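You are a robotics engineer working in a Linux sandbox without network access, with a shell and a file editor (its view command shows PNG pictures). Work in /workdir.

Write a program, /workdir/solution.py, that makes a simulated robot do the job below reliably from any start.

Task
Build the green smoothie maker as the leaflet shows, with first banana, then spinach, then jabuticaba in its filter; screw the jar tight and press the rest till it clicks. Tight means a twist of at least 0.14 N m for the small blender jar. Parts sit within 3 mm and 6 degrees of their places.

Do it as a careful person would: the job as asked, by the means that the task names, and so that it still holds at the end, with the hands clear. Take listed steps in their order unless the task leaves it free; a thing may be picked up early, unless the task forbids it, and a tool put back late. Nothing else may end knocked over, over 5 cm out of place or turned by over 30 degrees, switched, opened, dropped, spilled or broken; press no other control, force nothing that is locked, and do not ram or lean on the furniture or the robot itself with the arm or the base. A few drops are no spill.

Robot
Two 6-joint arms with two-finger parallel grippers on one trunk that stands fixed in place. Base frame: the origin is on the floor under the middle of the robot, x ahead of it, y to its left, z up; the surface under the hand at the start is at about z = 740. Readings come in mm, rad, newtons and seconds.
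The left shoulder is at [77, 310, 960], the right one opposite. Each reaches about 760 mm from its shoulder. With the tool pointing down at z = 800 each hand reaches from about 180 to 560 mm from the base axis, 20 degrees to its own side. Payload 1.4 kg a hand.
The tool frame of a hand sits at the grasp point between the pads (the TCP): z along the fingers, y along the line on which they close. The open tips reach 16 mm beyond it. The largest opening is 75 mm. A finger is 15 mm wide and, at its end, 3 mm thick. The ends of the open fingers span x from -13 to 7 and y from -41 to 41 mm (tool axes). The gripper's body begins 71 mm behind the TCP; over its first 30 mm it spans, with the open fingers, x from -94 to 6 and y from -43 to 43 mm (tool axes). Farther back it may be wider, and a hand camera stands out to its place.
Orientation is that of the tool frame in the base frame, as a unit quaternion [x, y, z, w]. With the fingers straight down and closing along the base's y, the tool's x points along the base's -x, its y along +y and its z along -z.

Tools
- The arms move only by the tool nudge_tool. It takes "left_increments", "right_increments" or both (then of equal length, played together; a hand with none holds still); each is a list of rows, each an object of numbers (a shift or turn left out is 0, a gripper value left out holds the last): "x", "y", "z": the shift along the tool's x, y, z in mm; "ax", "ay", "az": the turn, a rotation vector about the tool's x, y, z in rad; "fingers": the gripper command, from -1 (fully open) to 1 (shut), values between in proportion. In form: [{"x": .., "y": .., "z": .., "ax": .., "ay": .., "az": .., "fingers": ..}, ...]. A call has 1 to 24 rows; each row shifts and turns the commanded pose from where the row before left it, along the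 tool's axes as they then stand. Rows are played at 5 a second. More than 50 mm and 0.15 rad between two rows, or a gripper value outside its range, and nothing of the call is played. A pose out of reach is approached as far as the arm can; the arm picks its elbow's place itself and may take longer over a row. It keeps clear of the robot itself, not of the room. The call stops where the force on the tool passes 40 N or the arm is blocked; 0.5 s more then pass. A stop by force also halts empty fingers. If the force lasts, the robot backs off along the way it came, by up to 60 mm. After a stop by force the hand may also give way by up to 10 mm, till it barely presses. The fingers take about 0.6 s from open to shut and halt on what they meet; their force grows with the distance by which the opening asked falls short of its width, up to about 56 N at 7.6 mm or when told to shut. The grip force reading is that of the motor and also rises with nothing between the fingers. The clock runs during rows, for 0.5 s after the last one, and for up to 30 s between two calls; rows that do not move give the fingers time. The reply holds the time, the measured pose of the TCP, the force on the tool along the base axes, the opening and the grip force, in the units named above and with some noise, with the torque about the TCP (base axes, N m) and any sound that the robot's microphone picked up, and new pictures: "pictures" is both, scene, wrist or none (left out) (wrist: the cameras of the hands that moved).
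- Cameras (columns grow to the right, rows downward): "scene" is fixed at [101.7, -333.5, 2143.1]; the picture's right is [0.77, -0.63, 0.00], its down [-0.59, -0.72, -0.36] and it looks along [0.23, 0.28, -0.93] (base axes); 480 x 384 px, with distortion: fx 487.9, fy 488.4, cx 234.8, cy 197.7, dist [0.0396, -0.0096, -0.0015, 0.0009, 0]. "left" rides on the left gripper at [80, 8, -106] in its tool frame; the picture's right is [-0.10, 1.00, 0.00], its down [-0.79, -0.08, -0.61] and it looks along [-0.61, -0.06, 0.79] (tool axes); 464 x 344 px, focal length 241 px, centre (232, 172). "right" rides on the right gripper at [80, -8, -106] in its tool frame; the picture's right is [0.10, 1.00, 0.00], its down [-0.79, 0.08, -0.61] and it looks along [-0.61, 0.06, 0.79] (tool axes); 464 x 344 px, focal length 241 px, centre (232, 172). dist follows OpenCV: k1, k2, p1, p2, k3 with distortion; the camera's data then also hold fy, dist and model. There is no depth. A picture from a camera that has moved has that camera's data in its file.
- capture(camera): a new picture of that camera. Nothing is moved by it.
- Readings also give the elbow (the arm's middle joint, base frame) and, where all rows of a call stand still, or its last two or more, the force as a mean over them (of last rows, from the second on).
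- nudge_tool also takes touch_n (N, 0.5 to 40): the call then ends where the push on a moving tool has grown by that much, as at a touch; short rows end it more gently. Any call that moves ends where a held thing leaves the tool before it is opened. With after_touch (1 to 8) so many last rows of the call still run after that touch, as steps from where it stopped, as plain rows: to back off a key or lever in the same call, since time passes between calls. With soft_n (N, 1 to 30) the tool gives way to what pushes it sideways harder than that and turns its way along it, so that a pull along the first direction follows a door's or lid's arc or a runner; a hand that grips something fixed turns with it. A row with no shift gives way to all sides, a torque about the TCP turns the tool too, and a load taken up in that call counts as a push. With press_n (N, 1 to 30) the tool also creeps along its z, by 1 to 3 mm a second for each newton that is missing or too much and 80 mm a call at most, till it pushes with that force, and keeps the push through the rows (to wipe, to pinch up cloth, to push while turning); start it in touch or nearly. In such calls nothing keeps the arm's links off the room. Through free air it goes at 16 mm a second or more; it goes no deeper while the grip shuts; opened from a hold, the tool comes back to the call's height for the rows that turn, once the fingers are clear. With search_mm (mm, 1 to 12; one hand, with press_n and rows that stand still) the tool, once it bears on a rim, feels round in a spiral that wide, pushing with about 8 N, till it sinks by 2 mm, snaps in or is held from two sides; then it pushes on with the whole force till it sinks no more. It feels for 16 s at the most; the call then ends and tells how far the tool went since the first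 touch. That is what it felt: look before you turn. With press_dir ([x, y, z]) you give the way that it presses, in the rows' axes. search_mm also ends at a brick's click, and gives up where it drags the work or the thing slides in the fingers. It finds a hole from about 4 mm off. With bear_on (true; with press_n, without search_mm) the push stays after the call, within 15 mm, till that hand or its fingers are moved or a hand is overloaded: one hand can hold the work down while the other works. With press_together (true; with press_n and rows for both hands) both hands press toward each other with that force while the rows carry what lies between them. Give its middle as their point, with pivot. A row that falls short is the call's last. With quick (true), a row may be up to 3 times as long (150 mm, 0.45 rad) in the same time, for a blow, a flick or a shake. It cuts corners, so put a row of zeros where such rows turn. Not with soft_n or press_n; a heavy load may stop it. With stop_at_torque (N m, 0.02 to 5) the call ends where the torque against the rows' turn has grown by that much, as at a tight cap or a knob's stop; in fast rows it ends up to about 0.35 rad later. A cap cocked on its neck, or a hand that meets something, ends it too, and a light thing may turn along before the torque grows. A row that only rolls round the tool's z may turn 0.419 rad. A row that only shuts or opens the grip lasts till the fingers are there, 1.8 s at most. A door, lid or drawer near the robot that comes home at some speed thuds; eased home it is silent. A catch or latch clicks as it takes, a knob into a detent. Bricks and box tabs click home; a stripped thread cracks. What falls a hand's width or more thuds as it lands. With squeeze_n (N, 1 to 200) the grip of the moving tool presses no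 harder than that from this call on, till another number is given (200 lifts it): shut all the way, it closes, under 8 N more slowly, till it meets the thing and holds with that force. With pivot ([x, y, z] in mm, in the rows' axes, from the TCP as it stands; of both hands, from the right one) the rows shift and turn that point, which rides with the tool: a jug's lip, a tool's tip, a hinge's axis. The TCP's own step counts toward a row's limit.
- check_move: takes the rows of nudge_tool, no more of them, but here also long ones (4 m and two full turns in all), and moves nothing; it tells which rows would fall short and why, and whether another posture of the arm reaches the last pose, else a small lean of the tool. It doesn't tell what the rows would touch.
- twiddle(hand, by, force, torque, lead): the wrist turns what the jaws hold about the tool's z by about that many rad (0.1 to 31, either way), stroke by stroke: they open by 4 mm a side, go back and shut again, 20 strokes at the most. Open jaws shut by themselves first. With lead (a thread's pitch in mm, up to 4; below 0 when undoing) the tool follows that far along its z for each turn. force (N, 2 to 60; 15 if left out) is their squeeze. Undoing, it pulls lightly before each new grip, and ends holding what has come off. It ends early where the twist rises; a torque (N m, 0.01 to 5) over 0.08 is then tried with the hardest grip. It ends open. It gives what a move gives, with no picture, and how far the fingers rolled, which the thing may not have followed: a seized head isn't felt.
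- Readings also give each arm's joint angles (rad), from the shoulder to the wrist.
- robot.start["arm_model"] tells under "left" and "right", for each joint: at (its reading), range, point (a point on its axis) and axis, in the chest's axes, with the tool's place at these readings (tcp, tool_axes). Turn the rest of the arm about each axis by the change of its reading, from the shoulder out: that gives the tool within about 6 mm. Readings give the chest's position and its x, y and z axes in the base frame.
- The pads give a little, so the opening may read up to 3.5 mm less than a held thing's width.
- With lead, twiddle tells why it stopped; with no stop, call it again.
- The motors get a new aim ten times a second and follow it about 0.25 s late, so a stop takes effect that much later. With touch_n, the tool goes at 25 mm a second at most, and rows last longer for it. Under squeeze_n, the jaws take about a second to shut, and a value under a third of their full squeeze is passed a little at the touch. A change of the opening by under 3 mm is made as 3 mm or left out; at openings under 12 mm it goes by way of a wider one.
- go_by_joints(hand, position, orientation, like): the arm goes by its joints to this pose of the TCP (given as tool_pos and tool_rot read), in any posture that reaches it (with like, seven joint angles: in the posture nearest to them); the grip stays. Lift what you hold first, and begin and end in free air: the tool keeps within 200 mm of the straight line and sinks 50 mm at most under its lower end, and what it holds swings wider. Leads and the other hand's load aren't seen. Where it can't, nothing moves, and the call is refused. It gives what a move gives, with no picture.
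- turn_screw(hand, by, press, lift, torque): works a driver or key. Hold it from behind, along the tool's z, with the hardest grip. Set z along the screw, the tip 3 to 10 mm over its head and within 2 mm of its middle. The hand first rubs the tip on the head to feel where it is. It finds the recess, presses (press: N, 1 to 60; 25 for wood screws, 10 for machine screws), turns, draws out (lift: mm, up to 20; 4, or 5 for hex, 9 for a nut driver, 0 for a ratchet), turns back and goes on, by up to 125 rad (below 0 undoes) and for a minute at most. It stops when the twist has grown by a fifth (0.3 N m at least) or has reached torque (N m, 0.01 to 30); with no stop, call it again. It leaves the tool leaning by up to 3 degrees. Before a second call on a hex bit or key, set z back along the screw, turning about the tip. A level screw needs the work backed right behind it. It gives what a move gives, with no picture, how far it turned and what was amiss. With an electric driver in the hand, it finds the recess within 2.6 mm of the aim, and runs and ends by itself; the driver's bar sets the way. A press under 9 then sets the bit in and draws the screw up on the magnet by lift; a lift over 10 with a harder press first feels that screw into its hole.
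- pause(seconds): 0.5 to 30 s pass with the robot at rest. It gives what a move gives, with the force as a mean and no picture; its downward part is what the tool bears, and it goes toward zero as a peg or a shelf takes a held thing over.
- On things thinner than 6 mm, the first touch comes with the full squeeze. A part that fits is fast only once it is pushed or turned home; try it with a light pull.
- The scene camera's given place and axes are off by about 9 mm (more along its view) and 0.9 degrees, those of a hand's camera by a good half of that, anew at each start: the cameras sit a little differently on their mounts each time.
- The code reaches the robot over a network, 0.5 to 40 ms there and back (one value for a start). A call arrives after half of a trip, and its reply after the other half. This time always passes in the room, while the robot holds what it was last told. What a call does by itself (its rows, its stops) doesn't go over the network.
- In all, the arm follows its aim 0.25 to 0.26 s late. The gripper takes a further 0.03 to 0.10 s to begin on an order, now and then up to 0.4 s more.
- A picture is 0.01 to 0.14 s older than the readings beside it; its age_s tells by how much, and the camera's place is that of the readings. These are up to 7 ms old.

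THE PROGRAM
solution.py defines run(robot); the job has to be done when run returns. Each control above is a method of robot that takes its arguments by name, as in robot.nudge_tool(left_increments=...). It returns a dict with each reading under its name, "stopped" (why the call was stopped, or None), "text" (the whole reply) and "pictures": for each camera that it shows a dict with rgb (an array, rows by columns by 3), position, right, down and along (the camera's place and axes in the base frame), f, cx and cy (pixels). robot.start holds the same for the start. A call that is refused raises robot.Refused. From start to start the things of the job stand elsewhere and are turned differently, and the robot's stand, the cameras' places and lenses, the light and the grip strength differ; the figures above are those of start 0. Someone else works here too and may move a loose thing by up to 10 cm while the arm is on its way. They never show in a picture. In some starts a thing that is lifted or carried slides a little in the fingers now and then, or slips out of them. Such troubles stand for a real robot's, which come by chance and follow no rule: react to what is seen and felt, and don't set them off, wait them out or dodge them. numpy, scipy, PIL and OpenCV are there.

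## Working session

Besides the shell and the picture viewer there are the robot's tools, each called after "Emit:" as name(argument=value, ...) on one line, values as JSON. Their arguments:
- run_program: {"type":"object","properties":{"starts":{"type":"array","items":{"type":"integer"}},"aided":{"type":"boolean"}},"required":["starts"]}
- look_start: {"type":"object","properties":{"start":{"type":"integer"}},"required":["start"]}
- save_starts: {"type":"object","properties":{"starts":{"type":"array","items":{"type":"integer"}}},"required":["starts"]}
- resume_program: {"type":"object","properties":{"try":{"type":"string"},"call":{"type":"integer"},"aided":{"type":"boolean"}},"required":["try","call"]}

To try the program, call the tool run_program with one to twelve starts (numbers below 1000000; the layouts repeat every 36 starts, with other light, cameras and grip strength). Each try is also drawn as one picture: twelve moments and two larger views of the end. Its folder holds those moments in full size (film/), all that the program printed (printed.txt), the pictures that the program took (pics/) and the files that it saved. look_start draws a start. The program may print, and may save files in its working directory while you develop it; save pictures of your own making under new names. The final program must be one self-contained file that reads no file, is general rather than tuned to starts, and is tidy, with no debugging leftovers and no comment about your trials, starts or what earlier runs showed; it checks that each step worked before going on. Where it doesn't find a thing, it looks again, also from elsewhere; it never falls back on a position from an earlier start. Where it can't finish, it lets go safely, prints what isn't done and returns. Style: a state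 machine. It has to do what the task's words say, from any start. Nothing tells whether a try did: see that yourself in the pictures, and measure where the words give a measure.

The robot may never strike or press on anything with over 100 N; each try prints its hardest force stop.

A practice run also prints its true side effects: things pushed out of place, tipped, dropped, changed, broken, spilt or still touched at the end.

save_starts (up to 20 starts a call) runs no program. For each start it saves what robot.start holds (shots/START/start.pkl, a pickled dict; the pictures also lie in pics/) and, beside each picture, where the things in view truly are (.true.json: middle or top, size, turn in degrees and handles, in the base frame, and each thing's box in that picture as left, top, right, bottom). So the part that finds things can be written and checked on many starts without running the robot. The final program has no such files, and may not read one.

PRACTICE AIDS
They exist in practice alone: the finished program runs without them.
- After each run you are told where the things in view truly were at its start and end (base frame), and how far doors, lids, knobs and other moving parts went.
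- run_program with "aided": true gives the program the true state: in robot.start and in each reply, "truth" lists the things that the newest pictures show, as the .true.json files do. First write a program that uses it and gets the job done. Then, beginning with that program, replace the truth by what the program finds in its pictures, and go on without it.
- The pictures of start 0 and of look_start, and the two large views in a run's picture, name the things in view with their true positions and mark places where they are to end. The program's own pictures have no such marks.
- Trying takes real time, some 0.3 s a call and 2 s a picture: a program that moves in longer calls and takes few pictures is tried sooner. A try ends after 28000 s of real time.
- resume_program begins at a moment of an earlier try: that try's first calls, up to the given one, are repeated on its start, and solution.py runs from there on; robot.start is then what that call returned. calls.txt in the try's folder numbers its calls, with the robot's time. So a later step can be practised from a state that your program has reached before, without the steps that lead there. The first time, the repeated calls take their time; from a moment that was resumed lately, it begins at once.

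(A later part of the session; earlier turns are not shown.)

View /workdir/runs/056_start394/film.png

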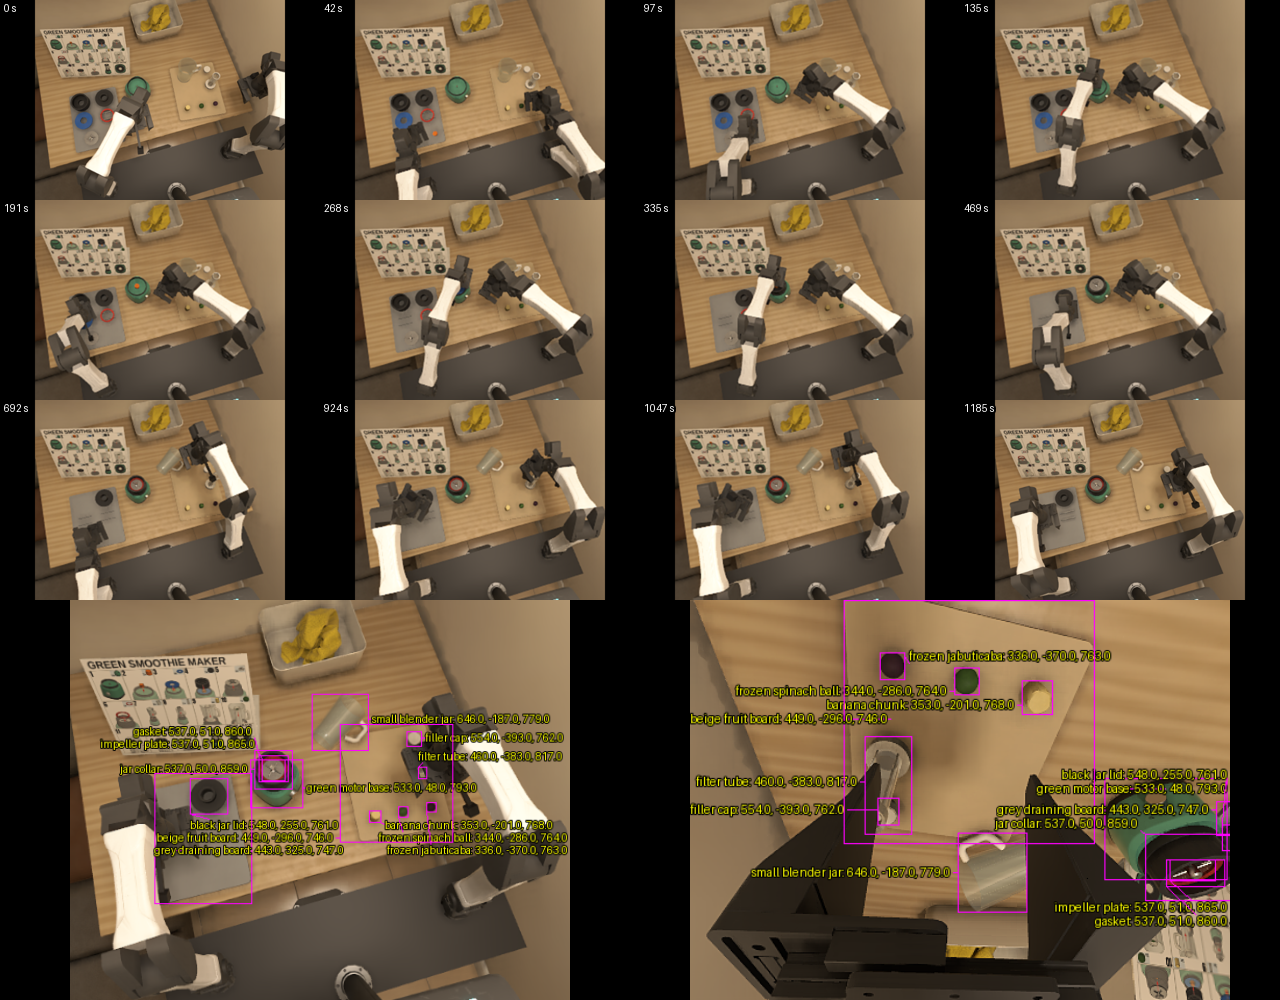

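```bash
cd /workdir && cat show3.py && cat src/d_belief.py
```

```text
# show3.py RUN i,j,k names [crop] : looks with the belief (before and after sighting) drawn on them
import sys,pickle,glob,cv2,numpy as np
exec(open('core.py').read()+open('dev1.py').read())
run=glob.glob('runs/%s*'%sys.argv[1])[0]; L=pickle.load(open(run+'/looks.pkl','rb')); ims=[]
crop=[int(v) for v in sys.argv[4].split(',')] if len(sys.argv)>4 else (0,0,464,344)
for i in map(int,sys.argv[2].split(',')):
    l=L[i]; job=unpack(l['job']); v=view_of(job,l); sc=640/(crop[2]-crop[0])
    im=cv2.rotate((255*(l['pic']['rgb'][:,:,::-1]/255.)**.65).astype(np.uint8),cv2.ROTATE_180)[crop[1]:crop[3],crop[0]:crop[2]]
    im=cv2.resize(im,None,fx=sc,fy=sc,interpolation=cv2.INTER_CUBIC)
    for n in [n for n in sys.argv[3].split(',') if n]:
        part=job.parts[n]
        for col in ((0,0,255),(0,255,0)):
            pts=visible_edges(part.shape,inverse(v.camera)@part.pose,job.belief.neighbours(v,part))[0]; u=v.picture.project(pts); u=u[v.picture.shows(u)]
            for q in (np.array([463,343])-u-crop[:2]+.5)*sc-.5: cv2.circle(im,tuple(q.round().astype(int)),1,col,-1) if col[1] else cv2.circle(im,tuple(q.round().astype(int)),0,col,-1)
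            if col[2]: job.belief.sight(v,part,0)
    cv2.putText(im,'%d %s'%(i,l['side']),(5,20),0,.7,(0,255,255),2); ims.append(im)
n=min(len(ims),2)
while len(ims)%n: ims.append(ims[0]*0)
cv2.imwrite('v.png',np.vstack([np.hstack(ims[i:i+n]) for i in range(0,len(ims),n)]))


# ---------------------------------------------------------------- where things are

LIMB_ERRORS = 27
ERRORS = LIMB_ERRORS * len(SIDES) + 6 * len(SHAPES)
SIZE_ERROR = 0.15
EDGE_ERROR = 0.0015     # rad

# The share of a part's edges that has to fit where it is expected, the same anywhere else, and the share that has its colour.
SHARES = (0.36, 0.52, 0.4)
PALE_SHARES = {"glass": (0.24, 0.32, 0.4), "white": (0.28, 0.45, 0.4), "metal": (0.33, 0.5, 0.4), "yellow": (0.28, 0.39, 0.8)}
SHADED_SHARES = (0.28, 0.52, 0.4)       # for the base, which lies in the shadow of what is held over it


def spread(flat, up=None, tilt=0.0):
    """Standard deviations of a pose: sideways, upward, and of its tilt in degrees."""
    return np.r_[flat, flat, flat if up is None else up, np.radians([tilt, tilt, tilt])]


class Part:
    """A part, placed in the frame of what carries it: the room (None), the base or a hand."""

    def __init__(self, name, slot):
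        self.name, self.shape, self.slot = name, SHAPES[name], slot
        self.carrier, self.local = None, None
        shares = PALE_SHARES.get(self.shape.colour, SHADED_SHARES if name == "base" else SHARES)
        self.least_share, self.clear_share, self.least_tint = shares
        self.pale = self.shape.colour in PALE_SHARES

    @property
    def found(self):
        return self.local is not None

    @property
    def frame(self):
        return self.carrier.pose if self.carrier else np.eye(4)

    @property
    def pose(self):
        return self.frame @ self.local

    @property
    def foot(self):
        return self.pose[:3, 3]

    @property
    def yaw(self):
        """The bearing of its x axis, on which the jar has its handle."""
        return bearing(self.pose[:3, 0])

    @yaw.setter
    def yaw(self, yaw):
        self.local = self.local @ pose_of(turn((yaw - self.yaw) * UP))

    @property
    def axes(self):
        """Ahead, left and up along its own axis, in its carrier's frame."""
        up = self.local[:3, 2]
        ahead = unit(np.cross((0, 1, 0), up))
        return np.c_[ahead, np.cross(up, ahead), up]

    @property
    def held(self):
        return isinstance(self.carrier, Limb)

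    @property
    def size_error(self):
        """The outline of glass is vague, and rubber gives in a grip."""
        if self.shape.rubber and self.held:
            return 2.0
        return 1.0 if self.shape.colour == "glass" else SIZE_ERROR

    def motion(self):
        """The twist that each of the estimate's errors gives this part."""
        motion = self.carrier.motion() if self.carrier else np.zeros((6, ERRORS))
        motion[:, self.slot] = twist_at(self.foot, self.frame[:3, :3])
        return motion

    def correct(self, change):
        if self.found:
            self.local = displaced(self.local, change)


class Limb:
    """An arm's readings and their errors: each joint's offset, slope and play, the tool's seat and the arm's shift."""
    OFFSET = np.radians([1, 1, 1, 3.5, 3.5, 3.5])
    SLOPE = np.full(6, 0.01)
    PLAY = np.radians([0.05, 0.04, 0.04, 0.08, 0.06, 0.06])
    BACKLASH = np.array([0.0019, 0, 0, 0, 0, 0])
    TIP_ERROR = 4.0

    def __init__(self, side, start, slot):
        self.side, self.slot = side, slot
        self.chain = Chain(start["arm_model"][side], np.array(start["chest position"]))
        self.errors = np.zeros(LIMB_ERRORS)
        self.offset, self.slope, self.play, self.seat, self.shift = np.split(self.errors, [6, 12, 18, 24])
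        self.angles = self.chain.home
        self.read(start)
        self.mount = inverse(self.reading) @ Picture(start["pictures"][side]).given_pose

    def read(self, reply):
        self.reading = pose_of(Rotation.from_quat(reply[self.side + "_tool_rot"]).as_matrix(),
                               reply[self.side + "_tool_pos"])
        self.motors = np.array(reply[self.side + "_joint angles"])[Chain.JOINTS]
        self.angles = np.clip(self.angles, self.motors - self.BACKLASH, self.motors + self.BACKLASH)
        self.opening = reply[self.side + "_grip_width"]
        self.force = np.array(reply[self.side + "_ft_force"])
        self.torque = np.array(reply[self.side + "_wrist_torque"])

    def error(self, angles):
        return self.offset + self.play + self.slope * (angles - self.chain.home)

    @property
    def tool(self):
        """The true tool in the frame of the chain's last link."""
        return inverse(self.chain.forward(self.motors)[0]) @ self.reading @ displaced(np.eye(4), self.seat)

    @property
    def pose(self):
        return shifted(self.chain.forward(self.angles + self.error(self.angles))[0] @ self.tool, self.shift)

    @property
    def camera(self):
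        return self.pose @ self.mount

    def motion(self):
        pose, points, axes = self.chain.forward(self.angles + self.error(self.angles))
        joints = np.c_[np.cross(points + self.shift, axes), axes].T
        motion = np.zeros((6, ERRORS))
        motion[:, self.slot] = np.c_[joints, joints * (self.angles - self.chain.home), joints,
                                     twist_at(pose[:3, 3] + self.shift, pose[:3, :3]), np.eye(6, 3)]
        return motion

    def correct(self, change):
        self.errors += change

    def first_doubt(self):
        """The errors are large, but together they leave the tool's position about right."""
        tip = np.linalg.solve(twist_at(self.pose[:3, 3]), self.motion()[:, self.slot])[:3] / self.TIP_ERROR
        deviations = np.r_[self.OFFSET, self.SLOPE, self.PLAY, spread(1.2, tilt=0.3), 30, 30, 30]
        return np.linalg.inv(np.diag(deviations ** -2.0) + tip.T @ tip)


def visible_edges(shape, pose, others=()):
    """The edges that the other shapes do not hide, with the shape at this pose before the camera."""
    points, across, outward = shape.edges(inverse(pose)[:3, 3])
    points, across = carry(pose, points), across @ pose[:3, :3].T
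    free = points[:, 2] > 40
    for other, place in [*others, (shape, pose)]:
        free &= ~hidden_by(other.skin, place, points)
        if other.colour == shape.colour:
            outward &= ~hidden_by(other.own, place, 2 * (points + 1.5 * across))
    return points[free], across[free], outward[free] & (shape.colour in HUES)


@dataclass
class Sighting:
    """A part fitted to a picture: the change to its pose before the camera, and the share of its edges that fit."""
    change: np.ndarray
    information: np.ndarray
    share: float = 0.0


class Belief:
    """The parts' poses and the arms' errors, with their joint uncertainty (a Kalman filter)."""

    def __init__(self, limbs):
        self.limbs = limbs
        first = LIMB_ERRORS * len(limbs)
        self.parts = {name: Part(name, slice(first + 6 * i, first + 6 * i + 6)) for i, name in enumerate(SHAPES)}
        self.doubt = block_diag(*(limb.first_doubt() for limb in limbs), np.zeros((ERRORS - first, ERRORS - first)))
        self.sounds = []        # of catches, since the last part was done: they snap shut and pop open

    def put(self, part, pose, deviations, carrier=None):
        """Starts the part's estimate anew, at a pose in its carrier's frame."""
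        part.carrier, part.local = carrier, pose
        self.doubt[part.slot], self.doubt[:, part.slot] = 0, 0
        self.loosen(part, deviations)

    def loosen(self, part, deviations):
        """Allows for the part having shifted along its axes, and tipped about its foot or about the fingers."""
        up = part.local[:3, 2]
        twist = twist_at(-up * (part.local[:3, 3] @ up) * part.held, part.axes)
        self.doubt[part.slot, part.slot] += twist @ np.diag(np.square(deviations)) @ twist.T

    def note_move(self, limb, turned):
        """A joint's play is taken up anew whenever it turns."""
        kept = np.exp(-np.abs(turned) / 0.01)
        offset, play = (np.arange(6) + limb.slot.start + k for k in (0, 12))
        limb.play *= kept
        self.doubt[play] *= kept[:, None]
        self.doubt[:, play] *= kept
        self.doubt[play, play] += (1 - kept ** 2) * limb.PLAY ** 2
        self.doubt[offset, offset] += (0.003 * turned) ** 2

    def before(self, view, part):
        """The part's pose before the camera, how it depends on the errors, and the doubt about it."""
        camera = view.camera
        pose = inverse(camera) @ part.pose
        slopes = np.linalg.solve(twist_at(part.foot, camera[:3, :3]), part.motion() - view.motion())
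        lever = pose[:3, 2] * part.shape.height / 2
        middle, noise = pose[:3, 3] + lever, np.diag(spread(0.2, tilt=0.5) ** 2)
        size_error = np.hypot(part.size_error, EDGE_ERROR * np.linalg.norm(middle))
        noise[:3, :3] += np.outer(middle, middle) * (size_error / part.shape.radius) ** 2
        doubt = slopes @ self.doubt @ slopes.T + twist_at(lever) @ noise @ twist_at(lever).T
        return pose, slopes, doubt

    def neighbours(self, view, part):
        """The shapes and poses, before the camera, of the parts that lie about the same way."""
        to_camera = inverse(view.camera)
        way = unit(carry(to_camera @ part.pose, part.shape.height / 2 * UP))
        others = [(other.shape, to_camera @ other.pose) for other in self.parts.values() if other.found and other is not part]
        return [(shape, pose) for shape, pose in others
                if np.linalg.norm(np.cross(carry(pose, shape.height / 2 * UP), way)) < 170]

    def shown_share(self, view, part):
        """How much of the part's outline the picture should show."""
        pose = inverse(view.camera) @ part.pose
        if pose[2, 3] < 0 or np.linalg.norm(pose[:3, 3]) > 600:
            return 0.0
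        points = visible_edges(part.shape, pose, self.neighbours(view, part))[0]
        return view.picture.shows(view.picture.project(points)).sum() / max(len(visible_edges(part.shape, pose)[0]), 1)

    def rough_fits(self, picture, shape, pose, doubt, others):
        """The changes, among those that the doubt allows, that best lay the edges on the colour's and on any."""
        points, across, outward = (a[::2] for a in visible_edges(shape, pose, others))
        if len(points) < 8:
            return []
        normals = picture.normals(points, across)
        root = np.linalg.cholesky(doubt)
        moves = picture.slopes(points, normals, pose[:3, 3]) @ root
        sizes, ways = np.linalg.eigh(moves.T @ moves / len(points))
        counts, pitch = np.full(6, ERRORS), 1.3
        while np.prod(2.0 * counts + 1) > 20000:
            counts, pitch = (3.2 * np.sqrt(np.abs(sizes)) / pitch + 0.3).astype(int), pitch * 1.1
        grid = np.stack(np.meshgrid(*[np.arange(-n, n + 1) * 3.2 / (n + 0.5) for n in counts]), -1).reshape(-1, 6)
        grid = grid[(grid ** 2).sum(1) < 3.6 ** 2]
        changes = (grid @ (root @ ways).T).astype(np.float32)
        levers = np.cross(np.eye(3)[:, None], points - pose[:3, 3]).astype(np.float32)
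        moved = points.astype(np.float32) + changes[:, None, :3] + np.tensordot(changes[:, 3:], levers, 1)
        spots, found = picture.project(moved), set()
        for coloured in (outward, np.zeros_like(outward)):
            scores = picture.match(spots, normals, coloured, shape.colour)
            best = (scores - 0.004 * (grid ** 2).sum(1)).argmax()
            if scores[best] > 0.1:
                found.add(best)
        return [changes[best].astype(float) for best in found]

    def fit(self, view, part, beside=1000.0):
        """Fits the part to the picture, near where it is believed to be and at most about so far beside that."""
        pose, _, doubt = self.before(view, part)
        picture, others, prior, ray = view.picture, self.neighbours(view, part), np.linalg.inv(doubt), unit(pose[:3, 3])
        narrowed = np.linalg.inv(prior + np.pad(np.eye(3) - np.outer(ray, ray), (0, 3)) * (3 / beside) ** 2)
        sightings = [self.fine_fit(picture, part.shape, pose, prior, others, change)
                     for change in self.rough_fits(picture, part.shape, pose, narrowed, others)]
        return max(sightings, key=lambda sighting: sighting.share, default=Sighting(np.zeros(6), np.zeros((6, 6))))

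    def fine_fit(self, picture, shape, pose, prior, others, change):
        information = np.zeros((6, 6))
        for reach in (4, 3, 3, 2, 2, 1.5):
            place = displaced(pose, change)
            points, across, outward = visible_edges(shape, place, others)
            seen = picture.shows(picture.project(points))
            if seen.sum() < 20:
                return Sighting(change, information)
            points, across, outward = points[seen], across[seen], outward[seen]
            normals = picture.normals(points, across)
            offsets, clear = picture.nearest_edges(picture.project(points), normals, outward, shape.colour, reach)
            worth = np.where(outward, 1, 0.4)
            weights = worth * clear / (1 + (offsets / (0.25 * reach + 0.3)) ** 2) ** 2
            slopes = picture.slopes(points, normals, place[:3, 3])
            information = 2 * slopes.T * weights @ slopes
            change = change + np.linalg.solve(information + prior, 2 * slopes.T * weights @ offsets - prior @ change)
        return Sighting(change, information, weights.sum() / worth.sum())

    def accept(self, view, part, sighting):
        """Corrects all estimates by a sighting."""
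        pose, slopes, doubt = self.before(view, part)
        gain = self.doubt @ slopes.T @ np.linalg.inv(doubt)
        goal, miss = displaced(pose, slopes @ gain @ sighting.change), sighting.change
        for _ in range(3):
            for thing in [*self.limbs, *self.parts.values()]:
                thing.correct(gain[thing.slot] @ miss)
            miss = change_between(inverse(view.camera) @ part.pose, goal)
        self.doubt -= gain @ (doubt - np.linalg.inv(np.linalg.inv(doubt) + sighting.information)) @ gain.T
        self.doubt = (self.doubt + self.doubt.T) / 2

    def sight(self, view, part, leeway=3.0):
        """Tells whether the part is seen, and then corrects the estimates. It may have moved by about the leeway."""
        if not part.found or self.shown_share(view, part) < 0.2:
            return False
        sighting, doubt = self.fit(view, part), self.doubt.copy()
        if leeway:
            self.loosen(part, spread(leeway, tilt=leeway if part.carrier else 0.3))
            farther = self.fit(view, part)
            if farther.share > max(sighting.share + 0.1, part.clear_share):
                sighting = farther
            else:
                self.doubt = doubt
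        if sighting.share > part.least_share:
            self.accept(view, part, sighting)
        return sighting.share > part.least_share

    def likely_places(self, view, shape):
        """The few places on the table at which the picture looks most like the shape."""
        picture, to_camera, finds = view.picture, inverse(view.camera), []
        shifts = np.array([(x, y, 0) for x, y in product(np.arange(-24, 25, 2), repeat=2)])
        for x, y in product(range(200, 760, 50), range(-550, 560, 50)):
            pose = to_camera @ pose_of(position=(x, y, shape.rests_at))
            if np.linalg.norm(pose[:3, 3]) < 560 and picture.shows(picture.project(carry(pose, shape.height / 2 * UP))):
                points, across, outward = (a[::2] for a in visible_edges(shape, pose))
                if len(points) > 8:
                    spots = picture.project(points + (shifts @ pose[:3, :3].T)[:, None])
                    scores = picture.match(spots, picture.normals(points, across), outward, shape.colour)
                    finds.append((scores.max(), shifts[scores.argmax()] + (x, y, shape.rests_at)))
        return [place for score, place in sorted(finds, key=lambda find: -find[0])[:4] if score > 0.15]

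    def evidence(self, view, part):
        """How much the picture speaks for the part lying about where it was put; below 0 it speaks against."""
        if self.shown_share(view, part) < 0.45:
            return 0.0
        sighting = self.fit(view, part, beside=15)
        pose = displaced(inverse(view.camera) @ part.pose, sighting.change)
        points, across, _ = visible_edges(part.shape, pose, self.neighbours(view, part))
        tinted = view.picture.tinted(points - 2.5 * across, part.shape.colour) if sighting.share else 0
        shown = view.picture.shows(view.picture.project(points)).sum() / max(len(visible_edges(part.shape, pose)[0]), 1)
        return sighting.share * min(1, tinted / part.least_tint, shown / 0.6) - part.least_share

    def search(self, views, part, height_doubt):
        """Seeks the part all over the table. Tells whether it was found; if not, its estimate stays."""
        before, finds = (part.carrier, part.local, self.doubt.copy()), []
        others = [other for other in self.parts.values() if other.found and not other.carrier and other is not part]
        for place in [place for view in views for place in self.likely_places(view, part.shape)]:
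            if (all(np.linalg.norm((other.foot - place)[:2]) > 0.7 * (other.shape.radius + part.shape.radius) for other in others)
                    and all(np.linalg.norm(tried - place) > 8 for _, tried in finds)):
                self.put(part, pose_of(position=place), spread(100, height_doubt, 0.3))
                finds.append(([self.evidence(view, part) for view in views], place))
        votes, place = max(finds, key=lambda find: sum(find[0]), default=([], None))
        if sum(votes) < part.clear_share - part.least_share:
            part.carrier, part.local, self.doubt = before
            return False
        self.put(part, pose_of(position=place), spread(100, height_doubt, 0.3))
        for vote, view in sorted(zip(votes, views), key=lambda pair: -pair[0]):
            if vote > 0:
                self.accept(view, part, self.fit(view, part, beside=15))
        return True

    def find_bearing(self, views, part, rods, near=0.0, within=np.pi):
        """The bearing at which the pictures show these rods on the part."""
        bearings = near + np.arange(-within, within, 0.03)
        scores, shifts = np.zeros(len(bearings)), np.array(list(product((-1, 0, 1), repeat=2)))[:, None]
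        for view in views:
            picture, pose = view.picture, inverse(view.camera) @ pose_of(position=part.foot)
            others = self.neighbours(view, part) + [(part.shape, pose)]
            for (i, angle), (shape, place) in product(enumerate(bearings), rods):
                points, across, outward = visible_edges(shape, pose @ pose_of(turn(angle * UP)) @ place, others)
                if len(points) > 8:
                    spots, normals = picture.project(points) + shifts, picture.normals(points, across)
                    scores[i] += picture.match(spots, normals, outward, shape.colour).max()
        return bearings[np.convolve(scores, (1, 2, 1), "same").argmax()]
```

```bash
cd /workdir && cat src/b_shapes.py src/c_vision.py
```

```text
# ---------------------------------------------------------------- the parts

class Shape:
    """A round part. Each of its profiles runs anticlockwise through corners (radius, height above the foot)."""

    def __init__(self, colour, rests_at, *profiles, housing=(), bulk=(), rubber=False):
        self.colour, self.rests_at, self.rubber = colour, rests_at, rubber
        corners = np.vstack(profiles).astype(float)
        self.radius, self.height = corners.max(0)
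        self.pivot = min(self.radius, self.height / 2)      # the height on its axis by which it is lined up
        self.bulk = bulk or [(self.radius, self.height)]
        following = np.concatenate([np.roll(ring, -1) for ring in
                                    np.split(np.arange(len(corners)), np.cumsum([len(p) for p in profiles])[:-1])])
        sides = corners[following] - corners
        normals = unit(sides[:, ::-1] * (1, -1))
        earlier = normals[np.argsort(following)]
        rims, walls = [], []
        for corner, side, before, after in zip(corners, sides, earlier, normals):
            if corner[0] > 0 and before[0] * after[1] > before[1] * after[0]:
                angles = np.linspace(0, 2 * np.pi, int(max(48, 1.7 * corner[0])), endpoint=False)
                rims += [(*corner, *before, *after, angle) for angle in angles]
            if after[0] > 0.1:
                count = int(np.clip(np.linalg.norm(side) / 2.5, 1, 30))
                walls += [(*(corner + side * (k + 0.5) / count), *after) for k in range(count)]
        rims, self.walls = np.array(rims), np.array(walls)
        self.rims, self.before, self.after = (spun(rims[:, k:k + 2], rims[:, 6]) for k in (0, 2, 4))
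        core = np.abs(corners - 0.3 * (normals + earlier) * (corners[:, :1] > 0))
        self.own = np.c_[core, core[following]]
        self.skin = np.vstack([self.own[:0 if colour == "glass" else None]] + [(*a, *b) for a, b in zip(housing, housing[1:])])

    def edges(self, eye):
        """Points on the edges as seen from eye, the way across each edge, and whether that way leads outward."""
        faces = sum((((eye - self.rims) * normals).sum(1) > 0).astype(int) for normals in (self.before, self.after))
        kept = (faces == 1) | (faces == 2) & ((self.before * self.after).sum(1) < 0.5)
        rims = self.rims[kept]
        across = unit(np.cross(np.cross(UP, rims), eye - rims))
        across *= np.sign((across * (self.before + self.after)[kept]).sum(1) + 1e-9)[:, None]
        radius, z, out, up = self.walls.T
        graze = (radius - up * (eye[2] - z) / out) / np.hypot(*eye[:2])
        walls, graze = np.tile(self.walls[abs(graze) < 1], (2, 1)), np.arccos(graze[abs(graze) < 1])
        angles = bearing(eye) + np.r_[graze, -graze]
        return (np.vstack([rims, spun(walls[:, :2], angles)]), np.vstack([across, spun(walls[:, 2:], angles)]),
                np.r_[faces[kept] == 1, np.ones(len(walls), bool)])


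def spun(flat, angles):
    return np.c_[flat[:, 0] * np.cos(angles), flat[:, 0] * np.sin(angles), flat[:, 1]]


def ball(radius):
    angles = np.linspace(0, np.pi, 13)
    return np.round(radius * np.c_[np.sin(angles), 1 - np.cos(angles)], 3)


def rod(colour, radius, start, end):
    """A cylinder between two points (radius, height) beside a part's axis: its shape and its pose on the part."""
    out, up = np.subtract(end, start)
    length = np.hypot(out, up)
    return (Shape(colour, 0, [(0, 0), (radius, 0), (radius, length), (0, length)]),
            pose_of(turn([0, np.arctan2(out, up), 0]), (start[0], 0, start[1])))


def hidden_by(faces, pose, points):
    """Which points, in a camera's frame, lie behind these cone faces of a part that stands at pose."""
    starts, eye = carry(inverse(pose), points), inverse(pose)[:3, 3]
    rays = eye - starts
    r0, z0, r1, z1 = faces.T[:, :, None]
    rise = z1 - z0 + 1e-3
    radius, growth = r0 + (r1 - r0) * (starts[:, 2] - z0) / rise, (r1 - r0) * rays[:, 2] / rise
    a = (rays[:, :2] ** 2).sum(1) - growth ** 2
    b = (rays[:, :2] * starts[:, :2]).sum(1) - radius * growth
    room = b ** 2 - a * ((starts[:, :2] ** 2).sum(1) - radius ** 2)
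    cuts = (np.sqrt(np.abs(room)) * np.array([-1, 1])[:, None, None] - b) / (a + 1e-9)
    along = (starts[:, 2] + cuts * rays[:, 2] - z0) / rise
    return ((room > 0) & (cuts > 0) & (cuts < 1) & (along >= 0) & (along <= 1)).any((0, 1))


SHAPES = {
    "base": Shape("black", DECK_Z, [(50.4, 0.4), (54.6, 0), (54.5, 14), (53.2, 14), (50.4, 11)],
                  housing=[(66, -92), (66, -22), (57, -2), (0, -2)], bulk=[(55, 14), (82, -5)]),
    "clutch": Shape("orange", BOARD_Z, [(0, 0), (13, 0), (13, 11), (12.2, 17), (0, 17)]),
    "pad": Shape("blue", RIB_Z, [(18.6, 0), (49.9, 0), (49.9, 6), (18.6, 6)], rubber=True),
    "collar": Shape("black", BOARD_Z, [(16.7, 0), (47.4, 0), (49.3, 2), (49.3, 42), (42.7, 42), (40.7, 40), (40.7, 16), (16.7, 16)]),
    "impeller": Shape("metal", BOARD_Z, [(0, 0), (39.7, 0), (39.7, 4), (7, 4), (7, 22), (0, 22)]),
    "gasket": Shape("red", RIB_Z, [(31.6, 0), (39, 0), (40.1, 1.2), (40.1, 4), (31.6, 4)], rubber=True),
    "jar": Shape("glass", BOARD_Z, [(0, 0), (35.5, 0), (39, 3.5), (38.5, 25), (51, 150), (0, 150)], bulk=[(51, 150), (90, 132)]),
    "filter": Shape("white", BOARD_Z, [(16, 0), (30.4, 0), (30.4, 16.7), (16, 16.7)],
                    [(16, 125), (21, 125), (21, 139), (18.5, 139), (16, 136.3)]),
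    "banana": Shape("yellow", BOARD_Z, [(0, 0), (12, 0), (13.9, 2), (13.9, 38), (12, 40), (0, 40)]),
    "spinach": Shape("green", BOARD_Z + 2, ball(14.45)),
    "jabuticaba": Shape("purple", BOARD_Z + 2, ball(13.35)),
    "lid": Shape("black", BOARD_Z, [(17, 0), (43.7, 0), (47.8, 3.8), (47.8, 8), (52.7, 8), (52.7, 13), (23.9, 13), (23.9, 27), (18.2, 27), (17, 26)]),
    "cap": Shape("white", BOARD_Z, [(0, 0), (13.4, 0), (16.8, 1.7), (16.8, 12.2), (20.9, 12.2), (20.9, 26.3), (19.2, 28), (0, 28)]),
}

KNOB = [rod("bare", 12.7, (63, -45.5), (76, -45.5))]
HANDLE = [rod("white", 6.3, *ends) for ends in (((50, 134.5), (72, 133)), ((79, 124), (79, 82)), ((43, 63), (72, 75)))]


# ---------------------------------------------------------------- pictures

# One finger's outline as its camera sees it: tool x, distance from the gripping face, tool z.
FINGER = np.array([(-47.1, 1.4, -38), (-31.7, 0.8, -18), (-14.5, -0.2, 2), (-2.8, -0.3, 14.5), (6.9, 0, 15.2),
                   (7.5, 2.3, 15), (7.9, 4.7, 0), (7.9, 6.9, -12), (8.3, 10.5, -22), (8.4, 18, -40)])
FINGER_ROOT = np.array([(8, 28, -66), (8, -2, -66), (-70, -2, -66)])
PALM = np.array([(8, -70, -57), (8, 70, -57), (8, 70, -100), (8, -70, -100)])
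BODY = np.array(list(product((8, -80), (-45, 45), (-66, -170))))

# Weights on log(red / green), log(blue / green) and log(brightness): a clear border of the colour is a step of 1.
HUES = {"black": (0, 0, -2.5), "blue": (-2, 2, 0), "red": (2.5, 0, 0), "orange": (2, -2, 0), "yellow": (-5, -7, 0),
        "green": (-3, -2, -0.5), "purple": (2.5, 2.5, -0.5), "white": (-7, 7, 0), "glass": (-9, 9, 0), "bare": (2.5, 0, 0)}

# The ranges of the same three values within each colour, the first two counted from the grey of the gripper.
TINTS = {"black": ((-0.35, 0.15), (-0.25, 0.25), (0, 4.45)), "blue": ((-0.8, -0.2), (0.25, 0.9), (0, 6)),
         "red": ((0.6, 1.3), (-0.35, 0.25), (0, 6)), "orange": ((0.3, 0.7), (-1.1, -0.4), (0, 6)),
         "yellow": ((-0.08, 0.22), (-0.6, -0.22), (4.2, 6)), "green": ((-0.5, -0.13), (-0.8, -0.3), (0, 4.6)),
         "purple": ((0.13, 0.45), (0, 0.35), (0, 4.5)), "white": ((-0.2, 0.12), (-0.17, 0.25), (4.3, 6)),
         "metal": ((-0.2, 0.12), (-0.17, 0.25), (4.2, 6)), "glass": ((-0.15, 0.1), (-0.22, 0.1), (4.5, 6))}


def sample(image, spots):
    spots = spots.astype(np.float32)
    return cv2.remap(image, spots[..., 0], spots[..., 1], cv2.INTER_LINEAR, borderMode=cv2.BORDER_REPLICATE)


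def blurred(image, width):
    return cv2.GaussianBlur(image, (0, 0), width)


def gradient(image):
    return [cv2.Sobel(image, cv2.CV_32F, 1 - k, k) / 8 for k in (0, 1)]


def peak_offsets(steps, strength, score):
    """Per row, where the strength peaks at the best-scored step, between the steps."""
    rows, best = np.arange(len(score)), score[:, 1:-1].argmax(1) + 1
    before, at, after = (strength[rows, best + k] for k in (-1, 0, 1))
    between = np.clip(0.5 * (before - after) / np.minimum(before - 2 * at + after, -1e-6), -0.5, 0.5)
    return steps[best] + between * (steps[1] - steps[0]), best


class Picture:
    """A hand camera's picture, prepared for finding edges. Points are given in the camera's frame."""

    def __init__(self, data):
        self.focal, self.centre = data["f"], np.array([data["cx"], data["cy"]])
        axes = Rotation.from_matrix(np.array([data["right"], data["down"], data["along"]]).T).as_matrix()
        self.given_pose = pose_of(axes, data["position"])
        self.rgb = blurred(data["rgb"].astype(np.float32), 0.6)
        self.rgb *= 120 / np.percentile(self.rgb[:200].mean(2), 70)
        logs = np.log(blurred(self.rgb, 0.7) + 8)
        self.logs = np.dstack([logs[..., 0] - logs[..., 1], logs[..., 2] - logs[..., 1], logs.max(2)])
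        self.covered = np.zeros(self.rgb.shape[:2], bool)
        self.fields = {}

    def project(self, points):
        return points[..., :2] / np.maximum(points[..., 2:], 1) * self.focal + self.centre

    def normals(self, points, across):
        """The ways across the edges, in the picture."""
        rays = unit(points)
        return unit((across - rays * (across * rays).sum(1, keepdims=True))[:, :2])

    def slopes(self, points, normals, about=0):
        """How each point's picture moves along its normal with a shift, and with a turn about a point."""
        push = np.c_[normals, -(normals * points[:, :2]).sum(1) / points[:, 2]] * self.focal / points[:, 2:]
        return np.c_[push, np.cross(points - about, push)]

    def shows(self, spots):
        """Which spots lie in the picture and beside the gripper."""
        height, width = self.covered.shape
        column, row = np.clip(spots[..., 0], 0, width - 1), np.clip(spots[..., 1], 0, height - 1)
        inside = (column > 2) & (column < width - 3) & (row > 2) & (row < height - 3)
        return inside & ~self.covered[row.astype(int), column.astype(int)]

    def cover_gripper(self, pose, opening, body):
        """Leaves out what a gripper at this pose before the camera hides."""
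        mask = np.zeros(self.covered.shape, np.uint8)
        pieces = [body]
        for sign in (1, -1):
            for piece in (FINGER[1:8], np.vstack([FINGER[[0, 1, 7, 8, 9]], FINGER_ROOT])):
                pieces.append((piece + (0, opening / 2, 0)) * (1, sign, 1))
        for piece in pieces:
            corners = carry(pose, piece)
            if corners[:, 2].min() > 15:
                cv2.fillConvexPoly(mask, cv2.convexHull(self.project(corners).round().astype(np.int32)), 1)
        self.covered |= cv2.dilate(mask, np.ones((7, 7), np.uint8)) > 0

    def hue(self, colour):
        return self.logs @ np.float32(HUES[colour])

    def tinted(self, points, colour):
        """The share of the points that have about this colour, among those that the picture shows."""
        spots = self.project(points)
        grey = np.median(self.logs[-22:, 180:290], (0, 1)) * (1, 1, 0)
        values, (low, high) = sample(self.logs, spots[None])[0] - grey, np.transpose(TINTS[colour])
        shown = self.shows(spots)
        return ((values > low - 0.04) & (values < high + 0.04)).all(1)[shown].sum() / max(shown.sum(), 1)

    def darkening(self, earlier, points):
        """By what share the blue light from these points has dropped since an earlier picture from the same place."""
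        drop = np.log((earlier.rgb[..., 2] + 8) / (self.rgb[..., 2] + 8))
        return sample(drop, self.project(points)[None]).mean() - np.median(drop[:200])

    def field(self, colour):
        """Per pixel, the way out of the colour; without a colour, the way across any edge, at twice its angle."""
        if colour not in self.fields:
            if colour:
                field = -3.2 * np.dstack(gradient(blurred(self.hue(colour), 0.7)))
            else:
                right, down = gradient(np.sqrt(self.rgb + 4))
                field = np.dstack([(right ** 2 - down ** 2).sum(2), 2 * (right * down).sum(2)]) / 0.15
            field = field / np.sqrt(0.25 + (field ** 2).sum(2, keepdims=True))
            self.fields[colour] = blurred(field * ~self.covered[..., None], 0.9)
        return self.fields[colour]

    def match(self, spots, normals, outward, colour):
        """How well edges with these normals lie at each set of spots, from 0 to about 1."""
        doubled = np.c_[normals[:, 0] ** 2 - normals[:, 1] ** 2, 2 * normals[:, 0] * normals[:, 1]]
        shown = self.shows(spots)
        total = 0.5 * ((sample(self.field(None), spots) * doubled).sum(2) * shown).sum(1)
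        if outward.any():
            along = (sample(self.field(colour), spots[:, outward]) * normals[outward]).sum(2)
            total += (along * shown[:, outward]).sum(1)
        weights = 0.5 + outward
        return total / (0.7 * shown @ weights + 0.3 * weights.sum())

    def nearest_edges(self, spots, normals, outward, colour, reach):
        """How far along its normal from each spot an edge lies, and how clear that edge is (0 to 1)."""
        steps = np.arange(-reach - 0.5, reach + 0.6, 0.5)
        beside = np.c_[-normals[:, 1], normals[:, 0]][:, None]

        def step_in(image, span):
            return sum(sign * sample(image, spots[:, None] + k * beside + normals[:, None] * (steps[:, None] - sign * span))
                       for k in (-1, 0, 1) for sign in (1, -1)) / 3

        strength = np.linalg.norm(step_in(self.rgb, 0.6), axis=-1) / 12
        level = sample(self.rgb, spots[:, None] + normals[:, None] * steps[:, None]).mean(2)
        clear = np.clip((strength * np.sqrt(120 / (level + 10)) - 0.25) / 0.6, 0, 1)
        score = np.tanh(strength / 1.5)
        if outward.any():
            fall = step_in(self.hue(colour), 2.5 if colour == "glass" else 1.5)[outward]
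            if colour == "glass":
                strength[outward], clear[outward], score[outward] = fall, 1, 1
            least = 0.6 if colour == "white" else 0
            clear[outward] *= np.clip((fall - 0.15) / 0.35, least, 1)
            score[outward] *= np.maximum(np.tanh(fall), least)
        clear *= (strength >= np.roll(strength, 1, 1)) & (strength > np.roll(strength, -1, 1))
        offsets, best = peak_offsets(steps, strength, score * (clear > 0) * np.exp(-0.5 * (steps / (0.7 * reach)) ** 2))
        return offsets, clear[np.arange(len(best)), best]


def fit_mount(pictures, mount, opening):
    """Where the camera truly sits on the tool, from the open fingers' outlines."""
    share = (np.arange(7)[:, None, None] + 0.5) / 7
    along = np.tile(np.diff(FINGER, axis=0), (7, 1))
    points = (FINGER[:-1] + share * np.diff(FINGER, axis=0)).reshape(-1, 3) + (0, opening / 2, 0)
    points = carry(inverse(mount), np.vstack([points, points * (1, -1, 1)]))
    along = np.vstack([along, -along * (1, -1, 1)]) @ mount[:3, :3]
    lens, light = pictures[0], np.mean([np.sqrt(p.rgb.mean(2) + 4) for p in pictures], 0)
    normals = lens.normals(points, np.cross(along, points))
    shifts = np.array(list(product(np.arange(-15, 15.1, 1.5), repeat=3)))
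    spots = lens.project(points + shifts[:, None])
    steps = sample(light, spots + 2 * normals) - sample(light, spots - 2 * normals)
    error = np.r_[shifts[np.minimum(steps, 2.5).sum(1).argmax()], 0, 0, 0]
    prior = np.diag(1 / np.r_[[4.0] * 3, [0.008] * 3] ** 2)
    for reach in (4, 3, 3, 2, 2, 1.5):
        moved = carry(pose_of(turn(error[3:]), error[:3]), points)
        normals, steps = lens.normals(moved, np.cross(along, moved)), np.arange(-reach - 0.5, reach + 0.6, 0.5)
        line = lens.project(moved)[:, None] + normals[:, None] * steps[:, None]
        strength = sample(light, line + 0.5 * normals[:, None]) - sample(light, line - 0.5 * normals[:, None])
        offsets, _ = peak_offsets(steps, strength, strength)
        weights = (strength.max(1) > 0.25) / (1 + (4 * offsets / reach) ** 2)
        slopes = lens.slopes(moved, normals)
        weighted = slopes.T * weights / 0.5
        error += np.linalg.solve(weighted @ slopes + prior, weighted @ offsets - prior @ error)
    return mount @ inverse(pose_of(turn(error[3:]), error[:3]))
```

```bash
cd /workdir && python3 show3.py 056_start389 110,111,113,114,117,118 jar
```

```text
(no output)
```

View /workdir/v.png

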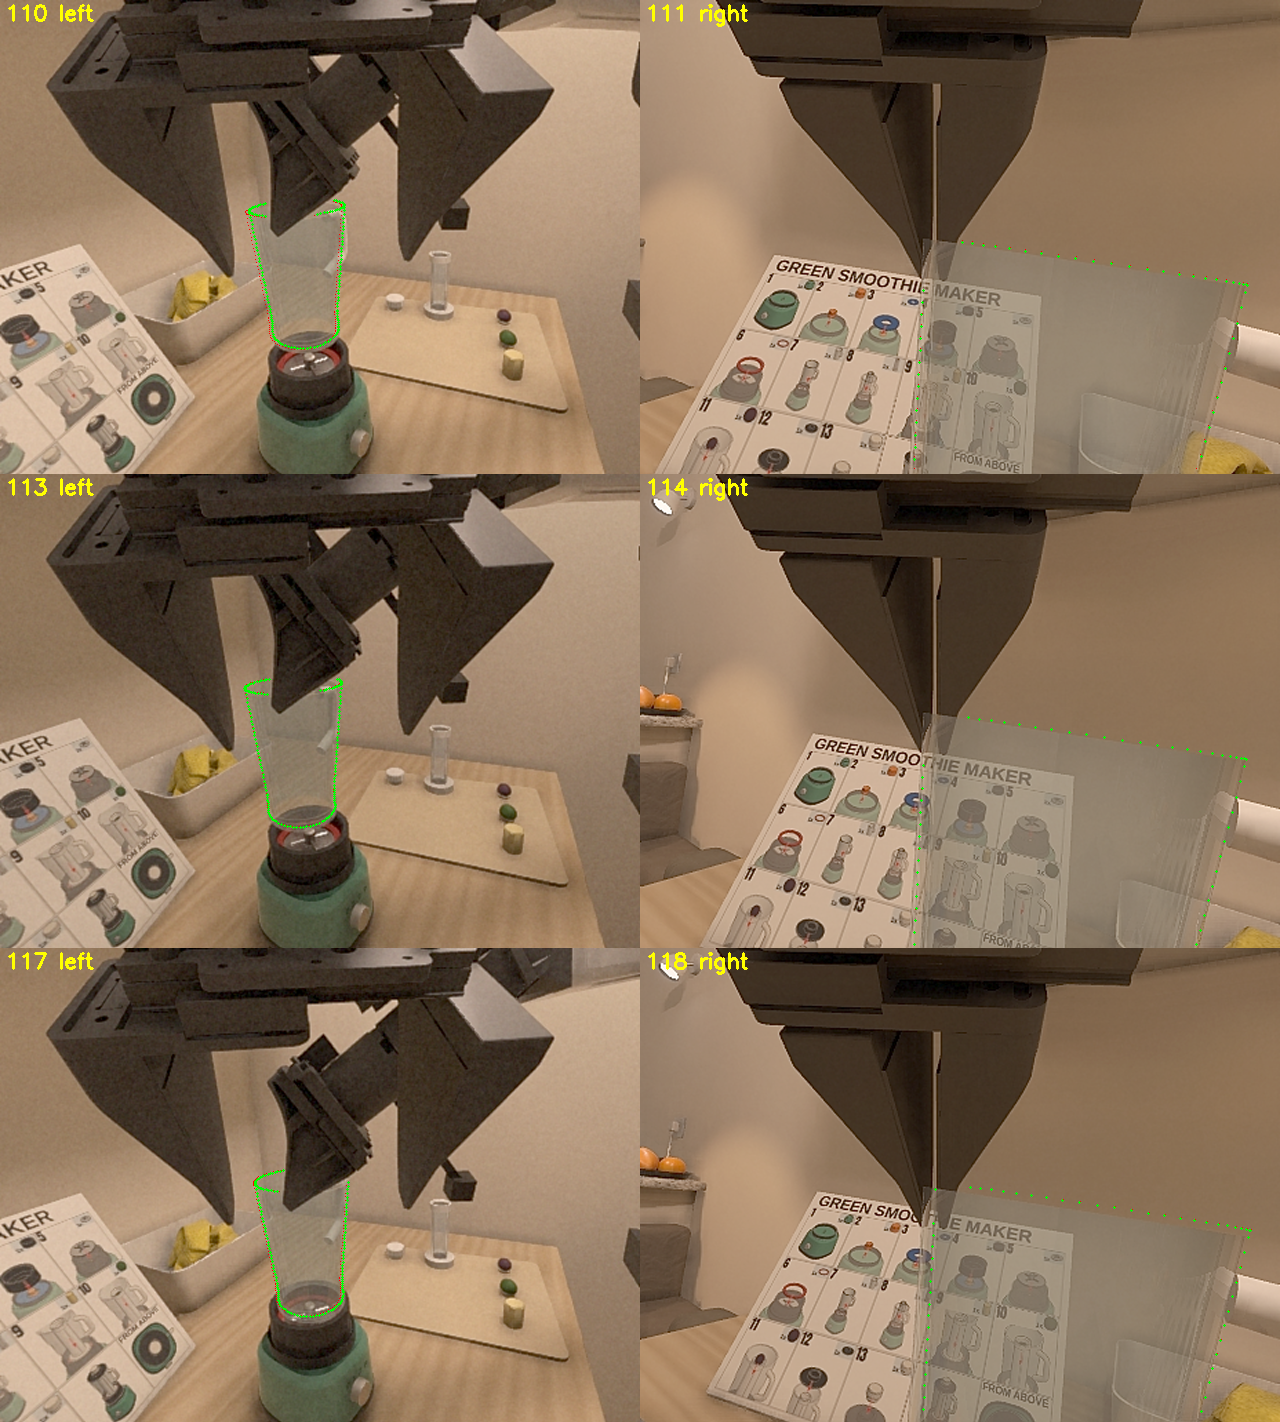

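```bash
cd /workdir && for s in 386 388; do awk '/^== GRASP jar/{on=1} /^== RECOVER jar/{exit} on' runs/056_start$s/log.txt | sed -e 's/base [0-9./()]* coll [0-9./()]*//; s/ yaw.*//' | cut -c1-110 | head -34 | tail -29; done; cat replay.py
```

```text
 look111 #327 r: jar 0.53
  settle [0.7 0.4 2.3] -> [0.4 -0.1 -1.4] 1
  #329 t490 r {'squeeze_n': 200} f [0. 0.9 1.2] w 5.1 gf 58.7 | 
 look112 #333 r: jar 0.33(4)
  in hand [117.5 -33.9 93.4] axis [-45.3 -5.5 -34.6]
  jar est [549. -241.5 794.9] tilt 3.0 | err [-2.  1.5 1.9] true tilt 2
== CARRY jar #333 t495 try0
 look113 #334 l: 
 look114 #338 l:  jar 0.29(4)
 look115 #339 r: jar 0.40
  jar est [2. -1.2 78.4] tilt 1.0 | err [3.6 -2.4 1.4] true tilt 0
 look116 #340 l:
  bearing jar near -125 -> -134 true -124.0
 look117 #343 l:  jar 0.35
 look118 #344 r: jar 0.36/0.47(2)
  jar est [4.  2.1 74.9] tilt 1.2 | err [5.4 -1.7 1.9] true tilt 0
== INSERT jar #345 t511 try0
 look119 #346 l:  jar 0.26(2)
 look120 #347 r: jar 0.52
  jar est [-1.5 -1.2 58.9] tilt 0.6 | err [3. -3.  1.9] true tilt 1
  settle [-1.6 -0.1 4.9] -> [0.5 2.5 -1.7] 11
 look121 #359 l:  jar 0.27
 look122 #360 r: jar 0.44
  jar est [-1.  1.4 51.9] tilt 1.1 | err [3.4 -3.4 1.9] true tilt 2
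  settle [0.4 1.9 -2.1] -> [-0.3 -0.6 -0.3] 9
 look123 #370 l:  jar 0.30
 look124 #371 r: jar 0.50
  jar est [-0.6 -1.5 52.8] tilt 1.2 | err [3.9 -3.3 1.8] true tilt 3
 look125 #373 l:  jar 0.28
 look109 #326 r: jar 0.34
  settle [-1.2 -0.4 3.8] -> [0.5 0.6 -1.1] 10
  #337 t501 r {'squeeze_n': 200} f [0.4 0.1 1.5] w 5.8 gf 56.1 | 
 look110 #341 r: jar 0.34(2)
  in hand [132.3 -33.6 73. ] axis [-50.5 -5.4 -26.5]
  jar est [557.7 -229.8 789.8] tilt 1.7 | err [-0.3 -2.7 0.8] true tilt 2
== CARRY jar #341 t506 try0
 look111 #342 l: 
 look112 #346 l:  jar 0.27/0.33(4)
 look113 #347 r: jar 0.48
  jar est [-0.2 1.5 74.3] tilt 1.3 | err [0.5 -1.4 -1.7] true tilt 1
 look114 #348 l:
  bearing jar near -120 -> -127 true -124.0
 look115 #351 l:  jar 0.30
 look116 #352 r: jar 0.44
  jar est [1.4 4.4 74.9] tilt 0.7 | err [-1.5 0.2 -1.1] true tilt 1
== INSERT jar #353 t521 try0
 look117 #354 l:  jar 0.30
 look118 #355 r: jar 0.39/0.44
  jar est [-0.6 -0.2 58.4] tilt 0.2 | err [-1.6 0.6 -1.6] true tilt 1
  settle [-0.4 0.1 4.4] -> [-0.5 -0.4 0.9] 1
 look119 #357 l:  jar 0.30
 look120 #358 r: jar 0.46
  jar est [-0.3 -0.6 55.3] tilt 0.2 | err [-1.3 0.2 -0.7] true tilt 1
 look121 #360 l:  -jar 0.23
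 look122 #361 r: jar 0.42
  jar est [-0.5 -0.5 45.3] tilt 0.7 | err [-1.4 0.3 -0.7] true tilt 1
 look123 #363 l:  jar 0.38
 look124 #364 r: jar 0.40
# replay.py RUN [variant code] : re-runs the estimator over the logged looks
import sys,pickle,glob,cv2,re,numpy as np
src=open('core.py').read()
for a in sys.argv[2:]:
    if '=>' in a:
        x,y=a.split('=>'); assert x in src,x; src=src.replace(x,y)
exec(src+open('dev1.py').read())
import builtins; print=builtins.print
SKIP=[a[1:] for a in sys.argv[2:] if a.startswith('-')]
for run in sorted(glob.glob('runs/%s*'%sys.argv[1])):
    L=pickle.load(open(run+'/looks.pkl','rb')); lines={}
    for l in open(run+'/log.txt'):
        m=re.match(r' look(\d+) #\d+ .:(.*)',l)
        if m: lines[int(m[1])]=re.findall(r'[a-z]{3,4}',m[2])
    i0=next(i for i,l in enumerate(L) if unpack(l['job']).state is State.LOCATE)
    job=unpack(L[i0]['job']); B=job.belief; B.loosen(job.base,spread(0,tilt=float(next((a[1:] for a in sys.argv if a[0]=='+'),0)))); out={}; prev=unpack(L[i0]['job'])
    for i in range(i0,len(L)):
        l=L[i]; J=unpack(l['job']); TRUTH.update(l['truth'])
        if not J.todo: break
        for a,b in zip(job.arms,J.arms):
            before=a.angles
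            for k in ('reading','motors','angles','opening'): setattr(a,k,getattr(b,k))
            B.note_move(a,a.angles-before)
        for n,p in job.parts.items():
            q=J.parts[n]; c=q.carrier
            if not q.found: continue
            c=None if c is None else job.base if c is J.base else job.arms[J.arms.index(c)]
            if c is job.base and (p.carrier is not c or np.linalg.norm(q.local[:3,3]-prev.parts[n].local[:3,3])>.01 and np.abs(q.local[:2,3]).max()<1e-9):
                B.put(p,q.local.copy(),np.sqrt(np.diag(J.belief.doubt)[q.slot]),c)
            elif c is not p.carrier: B.put(p,q.local.copy(),np.r_[1,2,1,np.radians([2,3,2])] if c else spread(10,2,.3),c)
            elif c is None and (not p.found or np.linalg.norm(q.foot-prev.parts[n].foot)>15): B.put(p,q.local.copy(),spread(8,2,.3))
        prev=J
        arm=next(a for a in job.arms if a.side==l['side']); pic=Picture(l['pic'])
        for limb in job.arms: pic.cover_gripper(inverse(arm.camera)@limb.pose,limb.opening,PALM if limb is arm else BODY)
        v=arm.view(pic)
        for s in lines.get(i,[]):
            p=next(p for n,p in job.parts.items() if n[:4]==s)
            if p.carrier is job.base and p.name in SKIP: continue
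            B.sight(v,p,0 if p.carrier is job.base else 3)
        n=J.todo[0].name
        if J.state is State.INSERT and l['side']==J.worker.side and n not in out:
            p=job.parts[n]; out[n]=carry(inverse(job.base.pose)@p.pose,p.shape.height/2*UP)@turn(bearing(job.base.pose[:3,0])*UP).T-(true_foot(n)+p.shape.height/2*UP-true_foot('base'))
    print(run[-6:],' '.join('%s%s'%(n[:4],str(e.round(1)).replace('  ',' ').replace('[ ','[')) for n,e in out.items() if n not in('clutch','pad','impeller')),flush=True)
```

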